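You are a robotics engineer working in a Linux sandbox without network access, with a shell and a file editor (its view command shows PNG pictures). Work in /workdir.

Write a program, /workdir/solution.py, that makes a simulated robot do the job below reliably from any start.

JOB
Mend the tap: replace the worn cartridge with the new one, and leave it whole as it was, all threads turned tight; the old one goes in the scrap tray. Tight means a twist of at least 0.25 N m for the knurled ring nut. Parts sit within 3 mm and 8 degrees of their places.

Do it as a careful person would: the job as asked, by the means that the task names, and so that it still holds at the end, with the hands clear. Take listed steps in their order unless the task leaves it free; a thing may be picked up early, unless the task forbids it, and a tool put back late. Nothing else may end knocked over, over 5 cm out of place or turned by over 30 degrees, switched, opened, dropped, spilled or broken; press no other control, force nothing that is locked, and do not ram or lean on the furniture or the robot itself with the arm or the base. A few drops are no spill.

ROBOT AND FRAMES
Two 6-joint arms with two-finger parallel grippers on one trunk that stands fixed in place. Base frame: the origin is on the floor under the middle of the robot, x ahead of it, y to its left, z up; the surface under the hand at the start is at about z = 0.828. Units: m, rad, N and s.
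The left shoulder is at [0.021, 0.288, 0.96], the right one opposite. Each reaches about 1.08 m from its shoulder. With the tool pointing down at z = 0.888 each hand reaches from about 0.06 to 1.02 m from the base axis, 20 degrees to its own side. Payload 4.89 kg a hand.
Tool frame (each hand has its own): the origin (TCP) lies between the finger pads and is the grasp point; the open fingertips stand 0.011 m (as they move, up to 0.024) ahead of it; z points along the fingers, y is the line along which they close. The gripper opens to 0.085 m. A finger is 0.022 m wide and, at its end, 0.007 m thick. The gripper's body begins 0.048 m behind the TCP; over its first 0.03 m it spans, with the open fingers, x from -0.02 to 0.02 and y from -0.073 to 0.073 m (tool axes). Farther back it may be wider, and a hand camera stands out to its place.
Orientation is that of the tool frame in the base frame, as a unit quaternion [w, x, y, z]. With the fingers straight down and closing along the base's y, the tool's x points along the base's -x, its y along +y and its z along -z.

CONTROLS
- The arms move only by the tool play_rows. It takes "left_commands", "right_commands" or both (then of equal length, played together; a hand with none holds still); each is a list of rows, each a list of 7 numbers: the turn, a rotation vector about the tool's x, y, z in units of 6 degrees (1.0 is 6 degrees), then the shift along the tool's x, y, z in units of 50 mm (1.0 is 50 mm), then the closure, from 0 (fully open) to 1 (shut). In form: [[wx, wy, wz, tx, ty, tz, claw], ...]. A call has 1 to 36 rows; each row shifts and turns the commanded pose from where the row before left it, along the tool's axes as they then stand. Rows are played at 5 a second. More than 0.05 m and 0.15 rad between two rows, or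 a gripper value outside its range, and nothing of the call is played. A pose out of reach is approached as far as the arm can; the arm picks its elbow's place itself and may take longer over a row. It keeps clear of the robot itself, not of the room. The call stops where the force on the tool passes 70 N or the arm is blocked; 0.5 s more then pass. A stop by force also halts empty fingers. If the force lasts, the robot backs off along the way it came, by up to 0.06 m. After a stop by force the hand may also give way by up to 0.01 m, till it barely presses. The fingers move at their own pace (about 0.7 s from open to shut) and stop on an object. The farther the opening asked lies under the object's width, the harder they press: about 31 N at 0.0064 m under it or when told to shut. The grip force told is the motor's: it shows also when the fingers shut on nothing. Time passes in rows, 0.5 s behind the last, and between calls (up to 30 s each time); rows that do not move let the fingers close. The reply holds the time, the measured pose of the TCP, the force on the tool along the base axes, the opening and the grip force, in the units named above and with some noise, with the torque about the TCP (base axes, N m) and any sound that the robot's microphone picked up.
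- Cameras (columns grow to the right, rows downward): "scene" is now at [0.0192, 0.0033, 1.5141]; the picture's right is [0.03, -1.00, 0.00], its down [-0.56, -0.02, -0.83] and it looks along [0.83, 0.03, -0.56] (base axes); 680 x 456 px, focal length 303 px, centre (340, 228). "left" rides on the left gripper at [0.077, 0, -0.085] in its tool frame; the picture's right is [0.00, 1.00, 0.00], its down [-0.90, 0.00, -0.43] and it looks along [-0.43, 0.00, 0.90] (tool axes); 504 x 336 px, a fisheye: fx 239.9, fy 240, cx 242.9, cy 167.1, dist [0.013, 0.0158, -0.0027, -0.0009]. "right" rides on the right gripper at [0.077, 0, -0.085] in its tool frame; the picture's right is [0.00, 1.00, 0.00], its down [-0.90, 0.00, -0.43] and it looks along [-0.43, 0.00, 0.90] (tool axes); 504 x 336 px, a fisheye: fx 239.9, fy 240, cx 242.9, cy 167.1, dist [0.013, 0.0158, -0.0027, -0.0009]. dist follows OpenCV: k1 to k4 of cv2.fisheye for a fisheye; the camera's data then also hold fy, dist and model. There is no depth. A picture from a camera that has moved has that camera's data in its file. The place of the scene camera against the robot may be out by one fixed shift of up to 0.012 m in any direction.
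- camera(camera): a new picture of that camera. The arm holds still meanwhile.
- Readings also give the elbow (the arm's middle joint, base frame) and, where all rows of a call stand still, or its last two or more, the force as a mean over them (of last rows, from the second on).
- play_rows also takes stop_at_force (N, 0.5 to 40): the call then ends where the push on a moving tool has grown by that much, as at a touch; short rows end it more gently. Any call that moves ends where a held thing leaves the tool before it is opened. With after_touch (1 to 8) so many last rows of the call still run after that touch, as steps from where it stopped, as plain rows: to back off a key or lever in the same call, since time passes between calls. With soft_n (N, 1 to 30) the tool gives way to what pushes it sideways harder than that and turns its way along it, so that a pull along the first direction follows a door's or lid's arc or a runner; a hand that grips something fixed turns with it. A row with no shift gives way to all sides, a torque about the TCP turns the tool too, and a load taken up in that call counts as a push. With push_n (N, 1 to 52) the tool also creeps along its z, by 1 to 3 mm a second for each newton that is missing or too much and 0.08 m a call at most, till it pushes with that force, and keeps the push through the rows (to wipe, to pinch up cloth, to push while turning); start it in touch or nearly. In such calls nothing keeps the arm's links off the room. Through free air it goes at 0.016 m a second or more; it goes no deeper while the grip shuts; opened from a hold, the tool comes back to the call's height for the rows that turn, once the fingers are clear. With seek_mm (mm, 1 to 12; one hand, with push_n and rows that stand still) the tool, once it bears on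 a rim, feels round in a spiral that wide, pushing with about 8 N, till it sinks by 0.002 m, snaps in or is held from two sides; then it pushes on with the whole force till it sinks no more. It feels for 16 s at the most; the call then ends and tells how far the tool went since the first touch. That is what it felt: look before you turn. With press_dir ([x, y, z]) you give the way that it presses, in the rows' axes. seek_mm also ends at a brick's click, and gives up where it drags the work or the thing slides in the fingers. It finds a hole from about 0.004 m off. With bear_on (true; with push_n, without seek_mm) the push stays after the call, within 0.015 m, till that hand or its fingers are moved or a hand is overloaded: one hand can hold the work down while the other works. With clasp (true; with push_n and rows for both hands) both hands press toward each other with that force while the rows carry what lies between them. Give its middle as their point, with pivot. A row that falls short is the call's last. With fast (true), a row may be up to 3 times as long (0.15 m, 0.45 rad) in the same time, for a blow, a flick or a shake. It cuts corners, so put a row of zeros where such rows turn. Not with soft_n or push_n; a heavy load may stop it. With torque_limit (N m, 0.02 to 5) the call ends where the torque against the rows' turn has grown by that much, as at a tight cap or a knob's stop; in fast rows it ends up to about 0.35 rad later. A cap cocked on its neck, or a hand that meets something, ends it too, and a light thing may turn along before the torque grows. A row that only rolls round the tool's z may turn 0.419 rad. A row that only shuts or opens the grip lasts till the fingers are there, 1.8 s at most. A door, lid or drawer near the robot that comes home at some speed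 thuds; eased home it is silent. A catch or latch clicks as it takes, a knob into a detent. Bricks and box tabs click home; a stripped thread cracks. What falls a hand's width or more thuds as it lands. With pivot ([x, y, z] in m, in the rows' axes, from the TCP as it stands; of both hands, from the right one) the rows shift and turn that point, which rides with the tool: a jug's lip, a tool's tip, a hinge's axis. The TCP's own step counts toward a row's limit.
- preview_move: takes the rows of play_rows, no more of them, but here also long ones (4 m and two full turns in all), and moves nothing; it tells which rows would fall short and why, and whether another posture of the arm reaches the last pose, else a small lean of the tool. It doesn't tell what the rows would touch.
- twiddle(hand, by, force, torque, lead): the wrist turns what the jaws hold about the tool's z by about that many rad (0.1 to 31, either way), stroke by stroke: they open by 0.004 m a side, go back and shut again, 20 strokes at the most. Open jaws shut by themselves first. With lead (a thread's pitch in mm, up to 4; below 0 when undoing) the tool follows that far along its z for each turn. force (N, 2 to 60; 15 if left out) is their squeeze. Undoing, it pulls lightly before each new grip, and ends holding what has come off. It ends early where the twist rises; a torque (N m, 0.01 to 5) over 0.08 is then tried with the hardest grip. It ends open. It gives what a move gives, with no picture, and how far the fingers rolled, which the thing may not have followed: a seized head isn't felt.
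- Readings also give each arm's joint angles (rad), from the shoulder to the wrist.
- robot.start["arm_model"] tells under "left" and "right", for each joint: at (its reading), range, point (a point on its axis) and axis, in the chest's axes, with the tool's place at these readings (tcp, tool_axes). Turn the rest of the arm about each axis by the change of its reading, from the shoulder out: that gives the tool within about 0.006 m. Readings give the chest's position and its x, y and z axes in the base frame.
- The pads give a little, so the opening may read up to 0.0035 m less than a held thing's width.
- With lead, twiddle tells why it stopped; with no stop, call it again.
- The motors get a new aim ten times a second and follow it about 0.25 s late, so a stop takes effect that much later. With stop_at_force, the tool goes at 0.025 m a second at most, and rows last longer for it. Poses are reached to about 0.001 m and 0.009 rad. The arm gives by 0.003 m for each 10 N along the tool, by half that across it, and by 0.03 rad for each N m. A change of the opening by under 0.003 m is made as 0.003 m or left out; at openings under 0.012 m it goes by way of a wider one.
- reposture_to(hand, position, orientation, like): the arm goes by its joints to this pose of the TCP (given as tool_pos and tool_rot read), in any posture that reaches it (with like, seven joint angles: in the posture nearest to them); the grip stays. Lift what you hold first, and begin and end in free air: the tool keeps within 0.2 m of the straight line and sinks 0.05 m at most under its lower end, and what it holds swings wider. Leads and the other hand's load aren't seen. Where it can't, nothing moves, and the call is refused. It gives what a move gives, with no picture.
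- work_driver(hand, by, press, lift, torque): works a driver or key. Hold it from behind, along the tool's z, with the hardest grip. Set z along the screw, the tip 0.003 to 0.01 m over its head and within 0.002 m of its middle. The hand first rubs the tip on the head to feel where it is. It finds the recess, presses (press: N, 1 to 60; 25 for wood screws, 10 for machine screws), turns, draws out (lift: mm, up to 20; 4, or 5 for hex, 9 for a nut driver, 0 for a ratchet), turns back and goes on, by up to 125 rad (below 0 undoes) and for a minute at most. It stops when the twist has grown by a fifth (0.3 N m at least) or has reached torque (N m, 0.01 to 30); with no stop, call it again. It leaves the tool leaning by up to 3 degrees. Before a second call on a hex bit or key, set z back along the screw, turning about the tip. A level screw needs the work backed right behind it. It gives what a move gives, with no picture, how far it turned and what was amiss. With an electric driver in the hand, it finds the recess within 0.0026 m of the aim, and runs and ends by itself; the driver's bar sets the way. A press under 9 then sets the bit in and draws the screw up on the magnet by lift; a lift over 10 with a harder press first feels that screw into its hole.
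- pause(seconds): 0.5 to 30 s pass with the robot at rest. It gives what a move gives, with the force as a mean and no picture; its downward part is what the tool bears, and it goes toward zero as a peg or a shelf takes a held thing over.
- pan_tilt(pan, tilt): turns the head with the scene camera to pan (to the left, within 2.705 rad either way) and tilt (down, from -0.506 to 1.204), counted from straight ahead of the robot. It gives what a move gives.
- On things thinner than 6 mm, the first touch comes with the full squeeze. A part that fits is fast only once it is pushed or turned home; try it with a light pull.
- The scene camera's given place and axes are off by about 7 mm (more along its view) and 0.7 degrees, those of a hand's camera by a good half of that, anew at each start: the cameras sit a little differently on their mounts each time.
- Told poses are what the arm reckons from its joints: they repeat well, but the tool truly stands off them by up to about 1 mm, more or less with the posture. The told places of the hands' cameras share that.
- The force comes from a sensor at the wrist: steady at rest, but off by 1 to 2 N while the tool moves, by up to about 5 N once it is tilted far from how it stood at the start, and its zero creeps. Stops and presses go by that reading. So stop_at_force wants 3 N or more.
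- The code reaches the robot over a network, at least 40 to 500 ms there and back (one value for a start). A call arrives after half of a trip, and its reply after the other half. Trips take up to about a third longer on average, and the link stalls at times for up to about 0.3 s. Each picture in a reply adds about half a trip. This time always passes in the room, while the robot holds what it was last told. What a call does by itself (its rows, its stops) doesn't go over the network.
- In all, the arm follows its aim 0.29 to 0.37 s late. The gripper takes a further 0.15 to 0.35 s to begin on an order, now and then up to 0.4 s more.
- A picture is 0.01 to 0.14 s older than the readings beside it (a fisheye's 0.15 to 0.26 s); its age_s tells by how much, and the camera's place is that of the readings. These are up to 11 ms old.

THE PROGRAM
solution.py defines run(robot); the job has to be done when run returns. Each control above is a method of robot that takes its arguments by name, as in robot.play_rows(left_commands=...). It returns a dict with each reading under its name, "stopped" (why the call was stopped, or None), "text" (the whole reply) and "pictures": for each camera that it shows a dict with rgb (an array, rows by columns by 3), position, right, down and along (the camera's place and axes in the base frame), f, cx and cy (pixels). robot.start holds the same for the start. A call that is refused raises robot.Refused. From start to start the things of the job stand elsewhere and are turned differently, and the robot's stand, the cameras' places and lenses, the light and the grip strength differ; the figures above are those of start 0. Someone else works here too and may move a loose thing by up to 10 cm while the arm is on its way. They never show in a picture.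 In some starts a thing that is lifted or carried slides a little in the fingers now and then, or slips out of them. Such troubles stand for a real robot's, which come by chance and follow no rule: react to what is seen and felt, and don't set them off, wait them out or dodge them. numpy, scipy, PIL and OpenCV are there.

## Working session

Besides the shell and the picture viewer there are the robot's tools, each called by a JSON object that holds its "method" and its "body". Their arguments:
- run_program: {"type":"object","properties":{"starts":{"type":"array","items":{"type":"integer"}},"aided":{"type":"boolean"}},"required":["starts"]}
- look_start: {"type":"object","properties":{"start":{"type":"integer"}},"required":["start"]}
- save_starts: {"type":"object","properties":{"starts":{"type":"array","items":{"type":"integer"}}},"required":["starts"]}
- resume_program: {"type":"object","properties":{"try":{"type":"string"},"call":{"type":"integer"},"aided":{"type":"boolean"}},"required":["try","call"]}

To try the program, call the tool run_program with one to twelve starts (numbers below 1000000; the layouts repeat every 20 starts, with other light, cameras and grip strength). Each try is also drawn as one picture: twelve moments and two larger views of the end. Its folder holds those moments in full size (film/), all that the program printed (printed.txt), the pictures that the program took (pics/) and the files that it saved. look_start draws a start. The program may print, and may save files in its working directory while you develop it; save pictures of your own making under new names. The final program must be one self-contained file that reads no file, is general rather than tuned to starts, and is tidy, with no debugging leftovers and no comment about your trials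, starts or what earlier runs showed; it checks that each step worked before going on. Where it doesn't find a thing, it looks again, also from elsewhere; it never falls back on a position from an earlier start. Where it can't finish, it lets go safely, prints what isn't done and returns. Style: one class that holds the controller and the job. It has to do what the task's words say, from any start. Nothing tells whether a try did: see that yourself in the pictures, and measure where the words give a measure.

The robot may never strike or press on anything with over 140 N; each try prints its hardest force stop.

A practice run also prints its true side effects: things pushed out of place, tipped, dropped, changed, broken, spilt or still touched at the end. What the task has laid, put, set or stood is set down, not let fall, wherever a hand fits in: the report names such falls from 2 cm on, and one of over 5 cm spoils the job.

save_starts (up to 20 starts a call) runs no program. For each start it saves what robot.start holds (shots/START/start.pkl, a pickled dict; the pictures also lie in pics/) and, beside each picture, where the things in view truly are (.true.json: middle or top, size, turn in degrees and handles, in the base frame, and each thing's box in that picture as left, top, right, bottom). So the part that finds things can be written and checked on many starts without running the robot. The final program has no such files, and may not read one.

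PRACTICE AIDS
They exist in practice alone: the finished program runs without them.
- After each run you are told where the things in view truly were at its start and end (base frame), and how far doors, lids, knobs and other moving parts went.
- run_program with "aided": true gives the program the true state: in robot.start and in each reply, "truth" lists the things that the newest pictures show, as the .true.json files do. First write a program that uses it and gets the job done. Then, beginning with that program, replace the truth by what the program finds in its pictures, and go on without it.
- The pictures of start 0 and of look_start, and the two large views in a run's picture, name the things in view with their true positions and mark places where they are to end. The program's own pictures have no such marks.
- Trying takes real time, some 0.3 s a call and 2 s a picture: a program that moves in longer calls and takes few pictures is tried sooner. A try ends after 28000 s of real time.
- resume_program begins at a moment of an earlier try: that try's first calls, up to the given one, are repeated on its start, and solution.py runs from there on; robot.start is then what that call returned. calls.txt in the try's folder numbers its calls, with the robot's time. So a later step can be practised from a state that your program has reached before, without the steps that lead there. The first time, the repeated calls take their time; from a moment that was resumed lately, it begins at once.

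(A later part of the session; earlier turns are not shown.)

```bash
cd /workdir && sed -n 1,460p src/50_job.py
```

```text
# ---------------------------------------------------------------------------------------------- the job

BENCH = 0.828
TRAVEL = BENCH + 0.224      # a TCP height at which the hand and its load pass over the tap
OVERVIEW = BENCH + 0.31
WORKPLACE = pose((0.62, 0, BENCH))
FULL_OPENING = 0.085
SPARE = 0.016               # how much wider than a part the fingers open round it
STANDOFF = 0.08             # how far the hands keep back before and after one passes a part to the other
FLOORS = {"tap": 0.01, "parts tray": 0.004, "scrap tray": 0.004}
ANY_TURN = tuple(step * TURN / 12 for step in (0, 1, -1, 2, -2, 3, -3, 4, -4, 5, -5, 6))
SQUARE_TURNS = tuple(step * TURN / 4 for step in (0, 1, -1, 2))

# Ways to pinch a part that lies: a point, the opening there, and the closing direction unless it is round there.
LEVER_PINCHES = [((0, 0, 0.007), 0.0415, (1, 0, 0)), ((-0.042, 0, 0.026), 0.0176, (0, 1, 0)),
                 ((-0.042, 0, 0.026), 0.006, (0, 0, 1)), ((-0.062, 0, 0.028), 0.006, (0, 0, 1))]
CARTRIDGE_PINCHES = [((0, 0, 0.02), 0.035, None), ((0, 0, 0.052), 0.0236, None), ((0, 0, 0.067), 0.009, None)]

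# seat: the height of the part's foot over the tap's. rests: the most that it stays over its seat when put on right.
# width, grip: the opening that holds it upright, and the TCP's height over its foot then.
# keyed: the turns against it at which it can be gripped, where its yaw matters.
PARTS = {
    "lever": SimpleNamespace(seat=0.153, rests=0.007, width=0.0415, grip=0.025, keyed=(0, np.pi),
                             pinches=LEVER_PINCHES, tray="parts tray"),
    "dome": SimpleNamespace(seat=0.120, rests=0.008, width=0.056, grip=0.024, keyed=(),
                            pinches=[((0, 0, 0.011), 0.056, None)], tray="parts tray"),
    "nut": SimpleNamespace(seat=0.125, rests=0.0075, width=0.049, grip=0.0235, keyed=(),
                           pinches=[((0, 0, 0.005), 0.049, None)], tray="parts tray"),
    "new cartridge": SimpleNamespace(seat=0.100, rests=0.0025, width=0.012, grip=0.0775, keyed=SQUARE_TURNS,
                                     pinches=CARTRIDGE_PINCHES, tray="parts tray"),
    "worn cartridge": SimpleNamespace(seat=0.100, rests=0.0025, width=0.023, grip=0.0655, keyed=(),
                                      pinches=CARTRIDGE_PINCHES, tray="scrap tray"),
}
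THREAD_PITCH, THREAD_TURNS, STROKE = 0.0015, 3.1, 5.18
TIGHT = 0.42                # N m, with a margin over what the job asks for

# How far a fit may move a pose: shifts along and turns about x, y and z.
ON_BENCH = np.array([0.02, 0.02, 0, 0, 0, 0.2])
ROUGHLY = np.array([0.02, 0.02, 0.008, 0, 0, 0.2])
IN_FINGERS = np.array([0.00005, 0.0002, 0.001, 0.002, 0.002, 0.01])
MOUNT = np.array([0.004, 0.004, 0.004, 0.007, 0.007, 0.007])
SEEN, CLEAR = 0.3, 0.5      # the least match that counts as seeing a thing, and one that leaves no doubt


def require(plan, complaint):
    if plan is None:
        raise RuntimeError(complaint)
    return plan


class TapRepair:
    """Holds what is known about the hands and the things, and does the job. A failed check raises RuntimeError."""

    def __init__(self, robot):
        self.robot = robot
        self.readings = robot.start
        self.left, self.right = (
            SimpleNamespace(side=side, model=robot.start["arm_model"][side], opening=FULL_OPENING, mount=None,
                            views=[], holds=None, grip=None, width=None, stance=None,
                            rest=tool_down((0.33, y, BENCH + 0.44)))
            for side, y in (("left", 0.66), ("right", -0.66)))
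        self.places = {}                                            # poses of the things that stand by themselves
        self.stack = ["worn cartridge", "nut", "dome", "lever"]     # what is fitted to the tap
        self.strayed = set()                                        # parts that have to be looked for
        self.engaged = THREAD_TURNS * TURN                          # how far the nut is turned onto its thread
        self.tried = []                                             # tool poses at which lying parts were gripped
        self.sounds = []
        self.setbacks = 0

    def run(self):
        steps = [("find the tap and the trays", self.survey),
                 ("take off the lever", lambda: self.put_away(self.left, "lever")),
                 ("take off the dome", lambda: self.put_away(self.left, "dome")),
                 ("take off the ring nut", lambda: self.put_away(self.left, "nut")),
                 ("put the worn cartridge in the scrap tray", lambda: self.put_away(self.right, "worn cartridge")),
                 ("put in the new cartridge", self.put_in_cartridge),
                 ("screw the ring nut tight", self.screw_on),
                 ("press on the dome", lambda: self.press_on("dome")),
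                 ("press on the lever", lambda: self.press_on("lever")),
                 ("check the scrap tray", self.check_scrap)]
        while steps and self.attempt(*steps[0]):
            steps.pop(0)
        for hand in (self.left, self.right):
            self.withdraw(hand)
        print("Not done: " + "; ".join(text for text, _ in steps) if steps else "The tap is mended.")

    def attempt(self, text, step):
        """Do a step. Where one of its checks fails, free the hands and take it up again from how things then stand."""
        self.setbacks = 0
        while self.setbacks < 10:
            try:
                for hand in (self.left, self.right):
                    self.back_off(hand)
                    if hand.holds:
                        self.put_down(hand)
                step()
                return True
            except (RuntimeError, self.robot.Refused) as trouble:
                print(f"Trouble while trying to {text}: {trouble}")
                self.setbacks += 1
        return False

    def withdraw(self, hand):
        """Take the hand clear of the work. What it still holds is first lowered onto what is under it."""
        try:
            if hand.holds:
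                for _ in range(5):
                    if self.touch(hand, 0.07, 6):
                        break
                self.release(hand)
            self.back_off(hand)
            self.go(hand, self.raised(hand, self.tool(hand), hand.rest[2, 3] - 0.1))
            self.go(hand, hand.rest)
        except (RuntimeError, self.robot.Refused) as trouble:
            print(f"Trouble while trying to clear the {hand.side} hand: {trouble}")

    # ------------------------------------------------------------------------------------------ moving

    def tool(self, hand):
        w, x, y, z = self.readings[hand.side + "_tool_rot"]
        return pose(self.readings[hand.side + "_tool_pos"], Rotation.from_quat([x, y, z, w]).as_rotvec())

    def width(self, hand):
        return self.readings[hand.side + "_gripper_width"]

    def twist(self, hand):
        return self.readings[hand.side + "_ft_torque"][2]

    def chest(self):
        return pose(self.readings["chest position"], rotation_vector(np.transpose(self.readings["chest axes"])))

    def joints(self, hand, target):
        """The joint angles that put the tool at the target, or None where the arm has no room for that."""
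        joints, error = arm_joints(hand.model, inverse(self.chest()) @ target, hand.model["at"])
        joints[6] = wrap(joints[6])
        low, high = np.transpose(hand.model["range"])
        margin = np.array([0.05, 0.05, 0, 0.15, 0.05, 0.05, 0.04])
        free = np.all((joints >= low + margin) & (joints <= high - margin)) and np.sin(joints[5]) > 0.2
        return joints if free and error < 1e-3 else None

    def within_reach(self, hand, target):
        """The target, drawn toward the shoulder and turned off the wrist's stop as far as need be."""
        inward = unit((carry(self.chest(), np.array(hand.model["point"][0])) - target[:3, 3]) * [1, 1, 0])
        for pull in np.linspace(0, 0.7, 15) ** 2:
            for turn in (0, 0.3):
                if self.joints(hand, spun(shifted(target, pull * inward), turn)) is not None:
                    return spun(shifted(target, pull * inward), turn)
        raise RuntimeError(f"the {hand.side} hand cannot get near its aim")

    def over(self, hand, where, height, yaw=0.0, pitch=0.0):
        return self.within_reach(hand, tool_down((*where[:2, 3], height), yaw, pitch))

    def raised(self, hand, target, height=TRAVEL):
        return self.within_reach(hand, shifted(target, max(height - target[2, 3], 0) * UP))

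    def wrist_middle(self, hand):
        """The tool yaw over the tap at which the wrist is in the middle of its range."""
        tool = self.over(hand, self.places["tap"], TRAVEL)
        return yaw_of(tool) - self.joints(hand, tool)[6] * np.sign(hand.model["axis"][6][2])

    def play(self, hand, rows, **options):
        """Play rows of (turn, shift) at the hand's opening. Returns why they were stopped, if they were."""
        claw = 1 - hand.opening / FULL_OPENING
        rows = [[*map(float, row / np.repeat([np.radians(6), 0.05], 3)), float(claw)] for row in rows]
        for done in range(0, len(rows), 36):
            self.readings = self.robot.play_rows(**{hand.side + "_commands": rows[done:done + 36]}, **options)
            self.sounds.append(str(self.readings.get("heard")))
            if hand.holds and self.width(hand) < max(hand.width - 0.005, 0.002):
                self.note_slip(hand)
            if self.readings["stopped"]:
                break
        return self.readings["stopped"]

    def note_slip(self, hand):
        """The fingers have closed further: the part is gone, or they have caught it higher up.

        Over the tap it may still hang in the socket, or the fingers may have caught the cartridge in its stead, so
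        there the load is set back at once.
        """
        self.readings, name = self.robot.pause(seconds=2), hand.holds
        if self.width(hand) < 0.002:
            raise RuntimeError(f"the {self.let_go(hand)} slipped out of the fingers")
        hand.width = self.width(hand)
        hand.grip = inverse(self.tool(hand)) @ shifted(self.tool(hand) @ hand.grip, -0.015 * UP)
        if distance(self.tool(hand), self.places["tap"]) < 0.015:
            self.touch(hand, 0.06, 6)
            self.release(hand)
            if self.stack == ["worn cartridge"]:
                self.strayed.add("worn cartridge")
        raise RuntimeError(f"the {name} slid in the fingers")

    def wait(self, hand, rows=2, **options):
        return self.play(hand, np.zeros((rows, 6)), **options)

    def set_opening(self, hand, opening):
        hand.opening = min(opening, FULL_OPENING)
        self.wait(hand, 1)

    def move(self, hand, target, speed=0.2, **options):
        """Go straight to the target, turning the way that the wrist allows. Returns the reason of a stop."""
        start, chest = self.tool(hand), self.chest()
        now, _ = arm_joints(hand.model, inverse(chest) @ start, self.readings[hand.side + "_joint angles"])
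        then = self.joints(hand, target)
        way, turn = target[:3, 3] - start[:3, 3], rotation_vector(inverse(start) @ target)
        short = np.linalg.norm(way) < 0.08 and np.linalg.norm(turn) < 0.04
        if then is None and not short:
            raise RuntimeError(f"the {hand.side} hand cannot reach its aim")

        def turned(part):
            if short:
                return start @ pose(turn=part * turn)
            return chest @ arm_pose(hand.model, now + part * (then - now))[0]

        rate = 12 * max(angle_between(turned(part), turned(part + 1 / 12)) for part in np.arange(12) / 12)
        count = int(max(np.linalg.norm(way) / (speed / 5), rate / 0.145)) + 1
        rows, aim = [], start
        for part in np.arange(1, count + 1) / count:
            ahead = turned(part)
            ahead[:3, 3] = start[:3, 3] + part * way
            if np.linalg.norm(ahead[:3, 3] - aim[:3, 3]) < 0.12 * MM:   # the arm ignores shorter shifts
                ahead[:3, 3] = aim[:3, 3]
            step = inverse(aim) @ ahead
            rows.append(np.r_[rotation_vector(step), step[:3, 3]])
            aim = ahead
        return self.play(hand, rows, **options)

    def go(self, hand, target, within=0.004, **options):
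        """Move to the target through free air, and see that the tool got there."""
        options.setdefault("speed", 0.1 if hand.holds else 0.2)
        for _ in range(3):
            stopped = self.move(hand, target, **options)
            off = max(np.linalg.norm(target[:3, 3] - self.tool(hand)[:3, 3]),
                      0.08 * angle_between(target, self.tool(hand)))
            if off < within or (stopped and "stop_at_force" not in options):
                break
        if off > 0.005:
            raise RuntimeError(f"the {hand.side} hand fell short of its aim")

    def touch(self, hand, depth, force):
        """Lower the tool slowly by up to this depth. Tells whether it met this force on the way."""
        return bool(self.move(hand, shifted(self.tool(hand), -depth * UP), speed=0.012, stop_at_force=force))

    def travel(self, hand, target):
        """Go to the target over the top of everything, with the other hand out of the way."""
        other = self.right if hand is self.left else self.left
        if distance(self.tool(other), other.rest) > 0.02:
            self.withdraw(other)
        start = self.tool(hand)
        if distance(start, target) > 0.025 or angle_between(start, target) > 0.3:
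            for waypoint in (start, target):
                if waypoint[2, 3] < TRAVEL - 0.004:
                    self.go(hand, self.raised(hand, waypoint))
        self.go(hand, target)

    def back_off(self, hand):
        """Free the hand of whatever it was doing: up from the work, with its load if that comes along."""
        if not hand.holds and hand.opening == 0:
            self.set_opening(hand, self.width(hand) + SPARE)
        rise = min(TRAVEL - 0.01 - self.tool(hand)[2, 3], 0.055)
        if rise > 0.005 and self.move(hand, shifted(self.tool(hand), rise * UP), stop_at_force=18) and hand.holds:
            self.release(hand)
            self.back_off(hand)

    # ------------------------------------------------------------------------------------------ looking

    def bodies(self, name):
        if name != "tap":
            return [(SHAPES[name], np.eye(4))]
        return [(SHAPES["tap"], np.eye(4)), (SHAPES["socket"], pose(0.12 * UP)),
                *[(SHAPES[part], pose(PARTS[part].seat * UP)) for part in self.stack]]

    def tap_bodies(self):
        return placed(make_group(self.bodies("tap"), self.places["tap"], 0))

    def seat(self, name):
        return self.places["tap"] @ pose(PARTS[name].seat * UP)

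    def place_of(self, name):
        risen = THREAD_PITCH * np.clip(THREAD_TURNS - self.engaged / TURN, 0, THREAD_TURNS) * (name == "nut")
        return shifted(self.seat(name), risen * UP) if name in self.stack else self.places[name]

    def standing(self, but):
        """The parts that are known to stand by themselves, but for one."""
        return [name for name in PARTS if name in self.places and name not in self.strayed and name != but]

    def floor_under(self, where, margin=0.0):
        """The tray or stand that is under a pose by this margin, if any, and the point under it on what is there."""
        for name in (name for name in FLOORS if name in self.places):
            local, base = carry(inverse(self.places[name]), where[:3, 3])[:2], SHAPES[name][0]
            if np.all((local > base.low[:2] + margin) & (local < base.high[:2] - margin)):
                return name, np.r_[where[:2, 3], BENCH + FLOORS[name]]
        return None, np.r_[where[:2, 3], BENCH]

    def look(self, hand):
        """A view from the hand's camera. How the hand holds its load is measured anew in it."""
        self.wait(hand)
        picture = self.robot.camera(camera=hand.side)["pictures"][hand.side]
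        view = make_view(picture, np.eye(4) if hand.mount is None else hand.mount,
                         [(gripper(self.width(hand)), self.tool(hand))])
        view.tool = self.tool(hand)
        if hand.holds:
            self.measure_grip(hand, view)
            view.blockers.append((SHAPES[hand.holds], self.tool(hand) @ hand.grip))
        return view

    def measure_grip(self, hand, view):
        """Fit the held part to the view; it may have sunk between the pads, and the lever may have swung there."""
        tool, shape = self.tool(hand), SHAPES[hand.holds]
        held, pinch, slides = tool @ hand.grip, tool @ pose((0, 0, 0.015)), np.outer(np.arange(-2, 10) * -0.0015, UP)
        trials = [(0.1, held)]
        for swing in (0, -0.1, 0.1) if hand.holds == "lever" else (0,):
            where = pinch @ pose(turn=(0, swing, 0)) @ inverse(pinch) @ held
            trials.append((0, shifted(where, slides[match(view, [(shape, where)], slides, 1.2).argmax()])))
        results = []
        for bonus, where in trials:
            freedom = np.kron(np.eye(2), tool[:3, :3])
            freedom[:3, 3:] = np.cross(tool[:3, :3].T, where[:3, 3] - pinch[:3, 3]).T
            group = make_group(self.bodies(hand.holds), where, 0)
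            group.freedom = freedom * IN_FINGERS
            if not PARTS[hand.holds].keyed:
                group.freedom[3:] -= np.outer(where[:3, 2], where[:3, 2] @ group.freedom[3:])
            fit([view], [group])
            results.append((match(view, placed(group))[0] + bonus, group.pose))
        score, where = max(results, key=first)
        if score > SEEN:
            hand.grip = inverse(tool) @ where

    def measure(self, view, name, freedom=ON_BENCH, radius=0.012):
        """Fit a thing to the view where it is thought to be, or else near by. Tells whether it is there."""
        keyed = name not in PARTS or bool(PARTS[name].keyed)
        bodies, freedom = self.bodies(name), freedom * [1, 1, 1, 1, 1, keyed]
        score, where = search(view, bodies, self.places[name], 0.1 * keyed, radius, freedom)
        if score < CLEAR:
            further, there = search(view, bodies, self.places[name], 0.6 * keyed, 0.11, freedom)
            if further > score + 0.1 and all(distance(there, self.places[part]) > 0.03 for part in self.standing(name)):
                score, where = further, there
        if name == "new cartridge" and score > 0.7 * SEEN:
            where = self.turn_to_lug(view, where)
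            score = match(view, [(SHAPES[name], where)])[0]
        if score > SEEN:
            self.places[name] = where
        return score > SEEN

    def turn_to_lug(self, view, where):
        """The cartridge's pose turned to where its red lug shows, or turned well on where none shows."""
        shape = SHAPES["new cartridge"]
        turns = [where @ upright((0, 0, 0), angle) for angle in np.arange(90) * TURN / 90]
        spots = np.array([carry(turned, shape[-1].cloud) for turned in turns])
        red = read(feature_map(view, "red", 0.7), project(view, spots)).mean(1)
        if red.max() < 0.2:
            return turns[35]
        group = make_group([(shape, np.eye(4))], turns[red.argmax()], ON_BENCH)
        fit([view], [group])
        return group.pose

    def spot(self, view, name, around, radius):
        """Search a view for the tap, a tray or the new cartridge. Tells whether it is there."""
        height = BENCH + FLOORS["parts tray"] * (name in PARTS)
        span = np.pi if name == "tap" else np.pi / 2 * (name in FLOORS)
        score, where = search(view, self.bodies(name), pose((*around[:2, 3], height)), span, radius, ROUGHLY)
        if score > 0.85 * SEEN:
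            self.places[name] = shifted(where, (height - where[2, 3]) * UP)
        return score > 0.85 * SEEN

    def scan(self, hand, name):
        """Look for a thing that stands, from above where it was last known and then from further and further off."""
        around = self.places.get(name, WORKPLACE)
        for shift in sorted(grid(0.6, 0.2), key=np.linalg.norm):
            middle = shifted(around, shift)
            if abs(middle[0, 3] - WORKPLACE[0, 3]) < 0.25 and abs(middle[1, 3]) < 0.6:
                self.travel(hand, self.over(hand, middle, OVERVIEW + 0.04, 0.5 * self.setbacks))
                if self.spot(self.look(hand), name, middle, 0.15):
                    return
        raise RuntimeError(f"the {name} is not to be seen")

    def leads(self, hand, name):
        """Points to look for a strayed part at: under its last place, where the bench has changed, and on the tap."""
        last, top = pose(middle_of(name, self.places[name])), middle_of(name, self.seat(name))
        yield top if distance(last, pose(top)) < 0.025 else self.floor_under(last)[1] + 0.015 * UP
        known = [carry(self.seat(part), HULLS[part]) for part in PARTS]
        spots = self.places["tap"][:3, 3] + lattice((-0.3, -0.5, 0.02), (0.3, 0.5, 0.02), 0.008)
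        for earlier in hand.views:
            self.set_opening(hand, FULL_OPENING)
            self.travel(hand, earlier.tool)
            view = self.look(hand)
            there = [carry(self.places[part], HULLS[part]) for part in self.standing(name)]
            amounts = read(changes(view, earlier, known + there), project(view, spots)[None])[0] * in_sight(view, spots)
            for _ in range(3):
                point = spots[amounts.argmax()]
                if amounts.max() > 0.15:
                    yield point
                amounts[np.linalg.norm(spots - point, axis=1) < 0.05] = 0
        yield top

    def find(self, hand, name):
        """Find a part that has fallen or been moved, and note how it stands or lies."""
        self.note_strayed(name)
        tried, best, where = [], SEEN, None
        enough = 0.85 * CLEAR if any(piece.paint for piece in SHAPES[name]) else CLEAR    # edges alone mislead more
        for point in self.leads(hand, name):
            if all(np.linalg.norm(point - other) > 0.02 for other in tried):
                tried.append(point)
                best, where = max((best, where), self.inspect(hand, name, point), key=first)
            if best > enough:
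                break
        self.setbacks += 2 * (where is None)    # a whole search in vain counts threefold
        floor = self.floor_under(require(where, f"the {name} is not to be seen"))[1]
        level = tilt_of(where) < 0.1 and abs(where[2, 3] - floor[2]) < 0.005
        self.places[name] = upright(floor, yaw_of(where)) if level else where
        self.strayed.discard(name)

    def inspect(self, hand, name, point):
        """Look at a point from three sides. Returns the best match of the part near it, and its pose."""
        self.set_opening(hand, FULL_OPENING)
        views, obstacles = [], self.obstacles(name)
        for side in (-2.1, 0, 2.1):
            tools = [tool_down(point, side + turn + 0.5 * self.setbacks, 0.3) @ pose((0, 0, -back))
                     for back in (0.1, 0.14, 0.2) for turn in ANY_TURN[:3]]
            tool = self.choose(hand, tools, FULL_OPENING, obstacles, 0.025)
            if tool is not None:
                self.travel(hand, self.raised(hand, tool))
                self.move(hand, tool, stop_at_force=6)
                views.append(self.look(hand))
                views[-1].blockers += self.tap_bodies()
                views[-1].blockers += [(SHAPES[part], self.places[part]) for part in self.standing(name)]
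        if len(views) < 2:
            return 0, None
        on_tap, results = point[2] > BENCH + 0.09, [(0, pose(point))]
        radius, height = (0.018, 0.054) if on_tap else (0.042, 0.018)
        shifts = lattice((-radius, -radius, 0), (radius, radius, height), 0.006)
        for _ in range(1 if on_tap else 3):
            floor = self.seat(name)[:3, 3] if on_tap else self.floor_under(pose(point))[1]
            found = locate(views, SHAPES[name], postures(name, floor, on_tap), shifts)
            results += [(score * self.likelihood(name, where), where) for score, where in found]
            point = middle_of(name, max(found, key=first)[1])
            if distance(pose(point), pose(floor)) < 0.02 and max(results, key=first)[0] > CLEAR:
                break
        return max(results, key=first)

    def likelihood(self, name, where):
        """0 where the part would be sunk into something or stand on its stem, under 1 where it would stand on air."""
        points = carry(where, HULLS[name])
        lowest = points[points[:, 2].argmin()]
        on_tap = distance(where, self.places["tap"]) < 0.02
        gap = lowest[2] - (self.seat(name)[2, 3] if on_tap else self.floor_under(pose(lowest))[1][2] - 0.002)
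        shared = sum(piece.contains(carry(inverse(self.places[part]), points)).mean()
                     for part in self.standing(name) for piece in SHAPES[part])
        if gap < -0.004 or shared > 0.15 or ("cartridge" in name and tilt_of(where) > 2.1):
            return 0
        return 0.8 if gap > 0.006 and tilt_of(where) < 0.7 and not on_tap else 1

    def approach(self, hand, name, hover, **options):
        """Go to hover() and measure the thing from there, until it is seen where it was expected."""
        for _ in range(6):
            if name not in self.places:
                self.scan(hand, name)
            expected = self.places[name]
            self.travel(hand, hover())
            view = self.look(hand)
```

```bash
cd /workdir && sed -n 461,902p src/50_job.py
```

```text
            if self.measure(view, name, **options):
                if distance(expected, self.places[name]) < 0.008 and angle_between(expected, self.places[name]) < 0.25:
                    return view
            elif name in PARTS:
                break
            else:
                self.scan(hand, name)
        if name in PARTS:
            self.strayed.add(name)
        raise RuntimeError(f"the {name} is not where it was")

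    def calibrate(self, hand, tray):
        """Find how the hand's camera sits on its mount, from views of the tap and a tray from all sides."""
        def view_of(name, height):
            return self.approach(hand, name, lambda: self.over(hand, self.places[name], height),
                                 freedom=ROUGHLY, radius=0.05)

        views = [view_of("tap", OVERVIEW)]
        middle = self.wrist_middle(hand)
        for yaw, pitch in [(middle - 2.4, 0), (middle - 0.8, 0), (0, 0.45), (middle + 0.8, 0), (middle + 2.4, 0)]:
            self.travel(hand, self.over(hand, self.places["tap"], TRAVEL + 0.015, yaw, pitch))
            views.append(self.look(hand))
        views.append(view_of(tray, TRAVEL + 0.04))
        groups = [make_group(self.bodies(name), shifted(self.places[name], (BENCH - self.places[name][2, 3]) * UP),
                             ON_BENCH) for name in ("tap", tray)]
        for _ in range(2):
            fit(views, groups, MOUNT, reaches=(12, 10, 8, 6, 4, 3, 2, 2, 1.5))
        self.places["tap"], self.places[tray] = (group.pose for group in groups)
        if min(match(view, self.tap_bodies())[0] for view in views[:-1]) < SEEN:
            raise RuntimeError("the views of the tap do not agree")
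        hand.mount, hand.views = inverse(views[0].told) @ views[0].pose, [views[-1], *views[:-1]]

    def survey(self):
        scene = make_view(self.robot.camera(camera="scene")["pictures"]["scene"], np.eye(4))
        for name in FLOORS:
            self.spot(scene, name, WORKPLACE, 0.42)
        self.calibrate(self.right, "scrap tray")
        self.calibrate(self.left, "parts tray")
        if not self.spot(self.left.views[0], "new cartridge", self.places["parts tray"], 0.17):
            self.scan(self.left, "new cartridge")

    # ------------------------------------------------------------------------------------------ picking and placing

    def obstacles(self, but):
        things = [name for name in FLOORS if name in self.places] + self.standing(but)
        return cKDTree(np.vstack([carry(self.places[name] @ within, part.samples[::3, 0])
                                  for name in things for shape, within in self.bodies(name) for part in shape]))

    @staticmethod
    def room(tool, opening, obstacles, enough):
        """How near the hand comes to the obstacles at this pose and on its way down to it; inf if it has enough."""
        points = carry(tool, hand_points(opening)) + np.reshape([0, 0.03, 0.06], (3, 1, 1)) * UP
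        return obstacles.query(points, distance_upper_bound=enough)[0].min()

    def choose(self, hand, tools, opening, obstacles=None, enough=0.01):
        """The first of these tool poses that is in reach and has enough room, else the one with the most, or None."""
        points, most, best = hand_points(opening), 0.0015, None
        for tool in tools:
            room = 1 if obstacles is None else self.room(tool, opening, obstacles, enough)
            if (room > most and carry(tool, points)[:, 2].min() > self.floor_under(tool)[1][2] + 0.002
                    and all(self.joints(hand, shifted(tool, rise * UP)) is not None for rise in (0, 0.04))):
                most, best = room, tool
                if room > enough:
                    break
        return best

    def berth(self, hand, name, grip, width, stance):
        """The tool pose, if any, at which a part held like this is set down in its tray, far from the other parts."""
        tray, rated = PARTS[name].tray, []
        others = cKDTree(np.vstack([[9, 9], *[carry(self.places[part], HULLS[part])[:, :2]
                                              for part in self.standing(name)]]))
        for turn in ANY_TURN:
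            where = grounded(name, upright((0, 0, 0), turn) @ stance, FLOORS[tray] * UP)
            own = carry(where, HULLS[name][::5])
            lowest = carry(where @ inverse(grip), hand_points(width))[:, 2].min()
            where = shifted(where, np.clip(FLOORS[tray] + 0.003 - lowest, 0, 0.008) * UP)
            free = np.maximum(SHAPES[tray][0].high - own.max(0) - 0.02, 0) * [1, 1, 0]
            for shift in lattice(-free, free - [0, 0.02, 0], 0.02) if tray == "parts tray" else np.zeros((1, 3)):
                room = min(others.query(carry(self.places[tray], own + shift)[:, :2])[0].min(), 0.12)
                tool = self.places[tray] @ shifted(where, shift) @ inverse(grip)
                awkward = (angle_between(self.places[tray] @ where, self.places["tap"]) if name == "lever"
                           else angle_between(tool, self.tool(hand)))
                leans_from_robot = tool[0, 2] > 0.7 * np.linalg.norm(tool[:2, 2]) - 0.1
                if room > 0.012 and leans_from_robot:
                    rated.append((room - 0.01 * awkward, tool))
        tools = [tool for _, tool in sorted(rated, key=first, reverse=True)]
        return self.choose(hand, tools, width + SPARE, self.obstacles(name))

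    def upright_grip(self, hand, name):
        """The tool pose at which to grip a part that stands."""
        part, where = PARTS[name], self.place_of(name)
        turns = part.keyed or np.add(ANY_TURN, 0.9 * self.setbacks)
        if name == "worn cartridge":
            outward = np.arctan2(*(where[:2, 3] - hand.model["point"][0][:2])[::-1])
            neck = carry(where, 0.046 * UP)
            tools = [tool_down(neck, outward + turn, 0.25) @ pose((0, 0, 0.046 - part.grip)) for turn in turns]
        else:
            heading = 0 if part.keyed else -yaw_of(where)
            tools = [where @ tool_down((part.grip + rise) * UP, heading + turn)
                     for rise in (0, 0.005) for turn in turns]
        if part.keyed:
            tools = [tool for tool in tools if self.joints(hand, self.seat(name) @ inverse(where) @ tool) is not None]
        tool = self.choose(hand, tools, part.width + SPARE, None if name in self.stack else self.obstacles(name), 0.004)
        return require(tool, f"the {name} cannot be gripped where it stands")

    def lying_grip(self, hand, name):
        """How to grip a part that lies: the tool's pose, the part's pose in it, and the opening.

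        Tight grips and those tried before come last. Where it can be had, the grip is one from which the part can go
        on to the other hand or the scrap tray.
        """
        where, plans, obstacles, fallback = self.places[name], [], self.obstacles(name), None
        rounds = ([upright((0, 0, 0), turn + 0.9 * self.setbacks)[:3, 0] for turn in ANY_TURN] if tilt_of(where) > 2.2
                  else [unit(np.cross(where[:3, 2], UP))])
        rounds = [unit(closing - where[:3, 2] * (closing @ where[:3, 2])) for closing in rounds]
        for rank, (point, width, across) in enumerate(PARTS[name].pinches):
            closings = rounds if across is None else [where[:3, :3] @ across]
            for closing, side, lean, aside, depth in product(closings, (1, -1), np.arange(-3, 4) * 0.26,
                                                             (0, -0.006, 0.006), (0.008, 0.004)):
                tool = (tool_across(carry(where, np.array(point)), side * closing) @ pose(turn=(0, lean, 0))
                        @ pose((0, 0, depth - finger_reach(width))))
                if tool[2, 2] < -0.7:
                    aim = tool @ pose((0, aside, 0))
                    tight = 1 - min(self.room(aim, width + SPARE, obstacles, 0.006) / 0.006, 1)
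                    tried = sum(distance(aim, old) < 0.01 and abs(aim[:3, 1] @ old[:3, 1]) > 0.95 for old in self.tried)
                    awkward = 0.5 * rank + 100 * abs(aside) - 300 * depth + np.arccos(-tool[2, 2] * 0.999)
                    plans.append((awkward + 8 * tight + 3 * tried, aim, inverse(tool) @ where, width))
        for _, tool, grip, width in sorted(plans, key=first):
            if self.choose(hand, [tool], width + SPARE, obstacles) is not None:
                fallback = fallback or (tool, grip, width)
                if (self.berth(hand, name, grip, width, where) if name == "worn cartridge"
                        else self.meeting(name, grip, width)) is not None:
                    return tool, grip, width
        return require(fallback, f"the {name} cannot be gripped where it lies")

    def meeting(self, name, grip, width):
        """Where the left tool, with a part at this pose in it, can present the part's top to the right tool.

        The right tool takes it leaning, so that it can reach across to the parts tray. Returns the left tool's pose
        and the part's pose in the right tool, or None.
        """
        part, plans = PARTS[name], []
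        giver = cKDTree(np.vstack([hand_points(width), hand_points(width + SPARE)]))
        taker = np.vstack([hand_points(part.width), hand_points(part.width + SPARE)])
        place = pose(self.places["parts tray"][:3, 3] + [0, -0.08, 0.35])
        for turn in part.keyed or np.arctan2(grip[1, 1], grip[1, 0]) + np.array([0, np.pi]):
            within = tool_down((part.grip - 0.009) * UP, turn, -0.4) @ pose((0, 0, -0.012))
            room = giver.query(carry(grip @ within, taker), distance_upper_bound=0.012)[0].min()
            across = unit((grip @ within)[:3, 2] - UP)
            sideways = pose(turn=unit(np.cross(across, [0, 1, 0])) * np.arccos(across[1]))
            for yaw, roll in product((0, 0.4, -0.4, 0.8, -0.8), ANY_TURN) if room > 0.007 else ():
                left = spun(place, yaw) @ pose(turn=(0, roll, 0)) @ sideways
                right = left @ grip @ within
                if max(left[2, 2], right[2, 2]) < 0.1:
                    cost = left[2, 2] + right[2, 2] + 0.3 * abs(yaw) - 60 * min(room, 0.012)
                    plans.append((cost, left, right, within))
        for _, left, right, within in sorted(plans, key=first):
            if all(self.joints(hand, spun(tool @ pose((0, 0, -back), (0, 0, play)), play)) is not None
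                   for back, play in product((STANDOFF, 0), (-0.06, 0.06))
                   for hand, tool in ((self.right, right), (self.left, left))):
                return left, inverse(within)
        return None

    def shut(self, hand, name, width):
        self.set_opening(hand, 0)
        if abs(self.width(hand) - width) > 0.005 or self.width(hand) < 0.002:
            raise RuntimeError(f"the fingers did not shut on the {name}")

    def close_on(self, hand, name, tool, width):
        """Lower the open fingers round the part and shut them on it."""
        self.go(hand, shifted(tool, min(self.tool(hand)[2, 3] - tool[2, 3] - 0.012, 0.05) * UP))
        self.go(hand, tool, 0.8 * MM, stop_at_force=8)
        self.shut(hand, name, width)

    def stand_up(self, name):
        """Pass the part that the left hand has picked up lying to the right, which sets it down upright."""
        giver, taker, back = self.left, self.right, pose((0, 0, -STANDOFF))
        self.look(giver)
        tool, grip = require(self.meeting(name, giver.grip, giver.width), f"the {name} cannot be passed on like this")
        self.set_opening(taker, PARTS[name].width + SPARE)
        self.travel(giver, tool)
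        self.look(giver)
        tool = self.tool(giver) @ giver.grip @ inverse(grip)
        try:
            self.go(taker, tool @ back)
            self.go(taker, tool, 1.2 * MM, stop_at_force=8)
            self.shut(taker, name, PARTS[name].width)
            taker.holds, taker.width, taker.grip, taker.stance = name, self.width(taker), grip, np.eye(4)
        finally:
            empty, full = (giver, taker) if taker.holds else (taker, giver)
            empty.holds = None
            self.set_opening(empty, max(empty.opening, self.width(empty) + SPARE * (empty.opening == 0)))
            for hand in (empty, full):
                self.move(hand, self.tool(hand) @ back, speed=0.05)
        self.put_down(taker)

    def hover_over(self, hand, tool):
        return self.raised(hand, tool, min(tool[2, 3] + 0.075, TRAVEL))

    def pick_up(self, hand, name):
        """Get a part into the hand, from the tap or wherever it is. One that is to be fitted is stood up first."""
        if name in self.strayed:
            self.find(hand, name)
        if tilt_of(self.place_of(name)) > 0.7:
            self.strayed.add(name)
            tool, grip, width = self.lying_grip(hand, name)
            self.tried.append(tool)
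            self.set_opening(hand, width + SPARE)
            self.travel(hand, self.hover_over(hand, tool))
            self.close_on(hand, name, tool, width)
            self.lift(hand, name, grip, self.places[name])
            if name == "worn cartridge":
                return
            self.stand_up(name)
        self.set_opening(hand, PARTS[name].width + SPARE)
        self.approach(hand, "tap" if name in self.stack else name,
                      lambda: self.hover_over(hand, self.upright_grip(hand, name)))
        tool = self.upright_grip(hand, name)
        if name not in self.stack:
            self.strayed.add(name)
        self.close_on(hand, name, tool, PARTS[name].width)
        if name == "nut" and name in self.stack:
            self.unscrew(hand)
        self.lift(hand, name, inverse(self.tool(hand)) @ self.place_of(name), np.eye(4))

    def lift(self, hand, name, grip, stance):
        """Lift the part that the fingers have shut on, at this pose in them. It is to be set down in this stance."""
        start, fitted = self.tool(hand), name in self.stack
        hand.holds, hand.width, hand.grip, hand.stance = name, self.width(hand), grip, stance
        self.note_strayed(name)
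        if self.move(hand, shifted(start, 0.012 * UP), speed=0.015, stop_at_force=8 if name == "nut" else 20):
            self.release(hand)
            if fitted or distance(start, self.places["tap"]) < 0.01:
                self.note_fitted(name)
            raise RuntimeError(f"the {name} does not come free")
        for rise in np.linspace(0.012, np.clip(TRAVEL - 0.012 - start[2, 3], 0.012, 0.06), 3)[1:]:
            self.go(hand, shifted(start, rise * UP), stop_at_force=10)

    def let_go(self, hand):
        """Note that the hand holds its part no more, and where the part then was."""
        name, hand.holds = hand.holds, None
        self.places[name] = self.tool(hand) @ hand.grip
        return name

    def release(self, hand):
        self.let_go(hand)
        self.set_opening(hand, self.width(hand) + SPARE)

    def note_strayed(self, name):
        self.places[name] = self.place_of(name)
        self.stack = [part for part in self.stack if part != name]
        self.strayed.add(name)

    def note_fitted(self, name):
        self.places.pop(name, None)
        self.strayed.discard(name)
        self.stack.append(name)

    def put_down(self, hand):
        """Set the held part down in its tray, and see that it stands there if it is meant to."""
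        name = hand.holds

        def target():
            return require(self.berth(hand, name, hand.grip, hand.width, hand.stance), f"the {name} has no room")

        def hover():
            tool = target()
            return self.over(hand, tool, BENCH + 0.19, yaw_of(tool))

        view = self.approach(hand, PARTS[name].tray, hover)
        for part in self.standing(name):
            if (PARTS[part].tray == PARTS[name].tray and in_sight(view, carry(self.places[part], HULLS[part])).all()
                    and match(view, [(SHAPES[part], self.places[part])], grid(0.003, 0.001)).max() < 0.7 * SEEN):
                self.measure(view, part)
        tool = target()
        self.travel(hand, self.raised(hand, tool, tool[2, 3] + 0.1))
        self.go(hand, shifted(tool, 0.025 * UP), speed=0.06)
        if not any(self.touch(hand, self.tool(hand)[2, 3] - tool[2, 3] + 0.018, 3.5)
                   and self.tool(hand)[2, 3] < tool[2, 3] + 0.014 for _ in range(3)):
            raise RuntimeError(f"the {name} did not touch down in its tray")
        self.release(hand)
        self.go(hand, self.tool(hand) @ pose((0, 0, -0.04)), speed=0.05)
        self.go(hand, shifted(self.tool(hand), 0.03 * UP))
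        if tilt_of(hand.stance) == 0:
            self.places[name] = upright(self.floor_under(self.places[name])[1], yaw_of(self.places[name]))
            if not self.measure(self.look(hand), name):
                raise RuntimeError(f"the {name} does not stand where it was set down")
            self.strayed.discard(name)
        elif name == "worn cartridge":
            self.find(hand, name)

    # ------------------------------------------------------------------------------------------ taking apart

    def in_tray(self, name):
        if name not in self.standing(None):
            return False
        middle = pose(middle_of(name, self.places[name]))
        return self.floor_under(middle, 0.012)[0] == PARTS[name].tray and middle[2, 3] < BENCH + 0.045

    def put_away(self, hand, name):
        """Set a part down in its tray, from the tap or from wherever it has got to."""
        if self.setbacks < 6 or not self.in_tray(name):
            self.pick_up(hand, name)
            self.put_down(hand)
        if not self.in_tray(name):
            raise RuntimeError(f"the {name} is not in its tray")

    def regrip_nut(self, hand, yaw):
        """Open the fingers, turn them to this yaw round the nut, and shut them on it again."""
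        self.set_opening(hand, PARTS["nut"].width + SPARE)
        tool = tool_down(carry(self.place_of("nut"), (PARTS["nut"].grip - 0.0015) * UP), yaw)
        self.go(hand, tool, 0.8 * MM)
        self.set_opening(hand, 0)
        if abs(self.width(hand) - PARTS["nut"].width) > 0.004:
            raise RuntimeError("the fingers did not shut on the nut")
        return tool

    def unscrew(self, hand):
        """Turn the nut back stroke by stroke, following its thread, until it is free."""
        middle = self.wrist_middle(hand)
        if self.engaged <= 0:   # a nut that has caught on the thread's start comes free once it is turned in a little
            self.move(hand, spun(self.regrip_nut(hand, middle), -1.5), torque_limit=0.3)
            self.engaged = 1.5
        while self.engaged > -0.15 * TURN:
            tool = self.regrip_nut(hand, middle - STROKE / 2)
            if self.move(hand, shifted(spun(tool, STROKE), THREAD_PITCH * STROKE / TURN * UP), torque_limit=0.7):
                raise RuntimeError("the nut binds")
            self.engaged -= STROKE
        self.regrip_nut(hand, middle)

    def check_scrap(self):
        """See that the worn cartridge is still in the scrap tray, and put it back if it is not."""
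        hand, name = self.right, "worn cartridge"
        view = self.approach(hand, "scrap tray", lambda: self.over(hand, self.places["scrap tray"], BENCH + 0.17))
        if name in self.strayed or not self.measure(view, name):
            self.find(hand, name)
        if not self.in_tray(name):
            self.put_away(hand, name)

    # ------------------------------------------------------------------------------------------ building up

    def gap(self, hand):
        """How far the held part is over its seat."""
        return (self.tool(hand) @ hand.grip)[2, 3] - self.seat(hand.holds)[2, 3]

    def offer(self, hand, name):
        """Fetch a part and lower it onto the tap until it rests on or just over its seat."""
        def target():
            turns = [0] if PARTS[name].keyed else ANY_TURN
            return require(self.choose(hand, [spun(self.seat(name), turn) @ inverse(hand.grip) for turn in turns], 0),
                           f"the {name} cannot be brought to its seat in this grip")

        def lower():
            if not self.touch(hand, max(self.gap(hand), 0) + 0.009, 6):
                raise RuntimeError(f"the {name} meets nothing at its seat")
            return self.gap(hand) < PARTS[name].rests

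        self.pick_up(hand, name)
        self.approach(hand, "tap", lambda: self.raised(hand, target()))
        entry = 0.04 if name == "new cartridge" else 0.178 - PARTS[name].seat
        self.go(hand, shifted(target(), entry * UP), 0.8 * MM)
        if lower() or lower():
            return
        self.look(hand)
        if lower():
            return
        self.wait(hand, 8, push_n=8, seek_mm=4)
        if lower():
            return
        for wiggle in (0.1, -0.2) if PARTS[name].keyed else ():
            self.move(hand, spun(self.tool(hand), wiggle), push_n=5, torque_limit=0.2)
            if lower():
                return
        raise RuntimeError(f"the {name} does not go onto its seat")

    def confirm(self, hand, name):
        """Lift the open hand, and see that the part sits at its seat."""
        self.back_off(hand)
        self.stack = [part for part in self.stack if part != name]
        view = self.look(hand)
        view.blockers.append((SHAPES[name], self.seat(name)))
        self.measure(view, "tap")
        view.blockers[-1:] = self.tap_bodies()
        shifts = np.outer(np.arange(-2, 12) * MM, UP)
        where = shifted(self.seat(name), shifts[match(view, [(SHAPES[name], self.seat(name))], shifts).argmax()])
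        group = make_group(self.bodies(name), where, [0.0001, 0.0001, 0.004, 0, 0, 0.1])
        fit([view], [group])
        self.places[name] = group.pose
        if match(view, placed(group))[0] < 0.7 * SEEN or group.pose[2, 3] > self.seat(name)[2, 3] + 0.003:
            self.strayed.add(name)
            raise RuntimeError(f"the {name} is not at its seat")
        self.note_fitted(name)

    def put_in_cartridge(self):
        self.offer(self.left, "new cartridge")
        self.release(self.left)
        self.confirm(self.left, "new cartridge")

    def press_on(self, name):
        """Put the dome or the lever on, and press on its top with the fingertips until it snaps home."""
        hand, opening = self.left, 0.55 * PARTS[name].width
        self.sounds.clear()
        self.offer(hand, name)
        self.release(hand)
        above = carry(self.seat(name), (HULLS[name][:, 2].max() + finger_reach(opening) + 0.014) * UP)
        self.go(hand, tool_down(above, yaw_of(self.tool(hand))), 1.2 * MM)
        self.set_opening(hand, opening)
        for force in (26, 40):
            self.touch(hand, 0.045, force)
            if any("snap" in sound for sound in self.sounds):
                return self.confirm(hand, name)
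        raise RuntimeError(f"the {name} did not snap home")

    def screw_on(self):
        """Put the nut on, run it down its thread, and turn it in small steps until it is tight."""
        hand = self.left
        self.offer(hand, "nut")
        self.release(hand)
        self.note_fitted("nut")
        middle, self.engaged = self.wrist_middle(hand), 0
        for _ in range(7):
            tool = self.regrip_nut(hand, middle + STROKE / 2)
            wrist = self.readings[hand.side + "_joint angles"][6]
            stopped = self.move(hand, spun(tool, -STROKE), push_n=3, torque_limit=0.15)
            self.engaged += abs(self.readings[hand.side + "_joint angles"][6] - wrist)
            if stopped and self.engaged > (THREAD_TURNS - 0.6) * TURN:
                break
        else:
            raise RuntimeError("the nut does not run down its thread")
        self.set_opening(hand, PARTS["nut"].width + SPARE)
        zero, twists = self.twist(hand), [0, 0]
        self.regrip_nut(hand, middle + STROKE / 2)
        while np.mean(twists[-3:]) < TIGHT:
            if len(twists) > 80:
                raise RuntimeError("the nut does not get tight")
            self.move(hand, spun(self.tool(hand), -0.035))
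            twists.append(self.twist(hand) - zero)
        self.confirm(hand, "nut")


def run(robot):
    TapRepair(robot).run()
```

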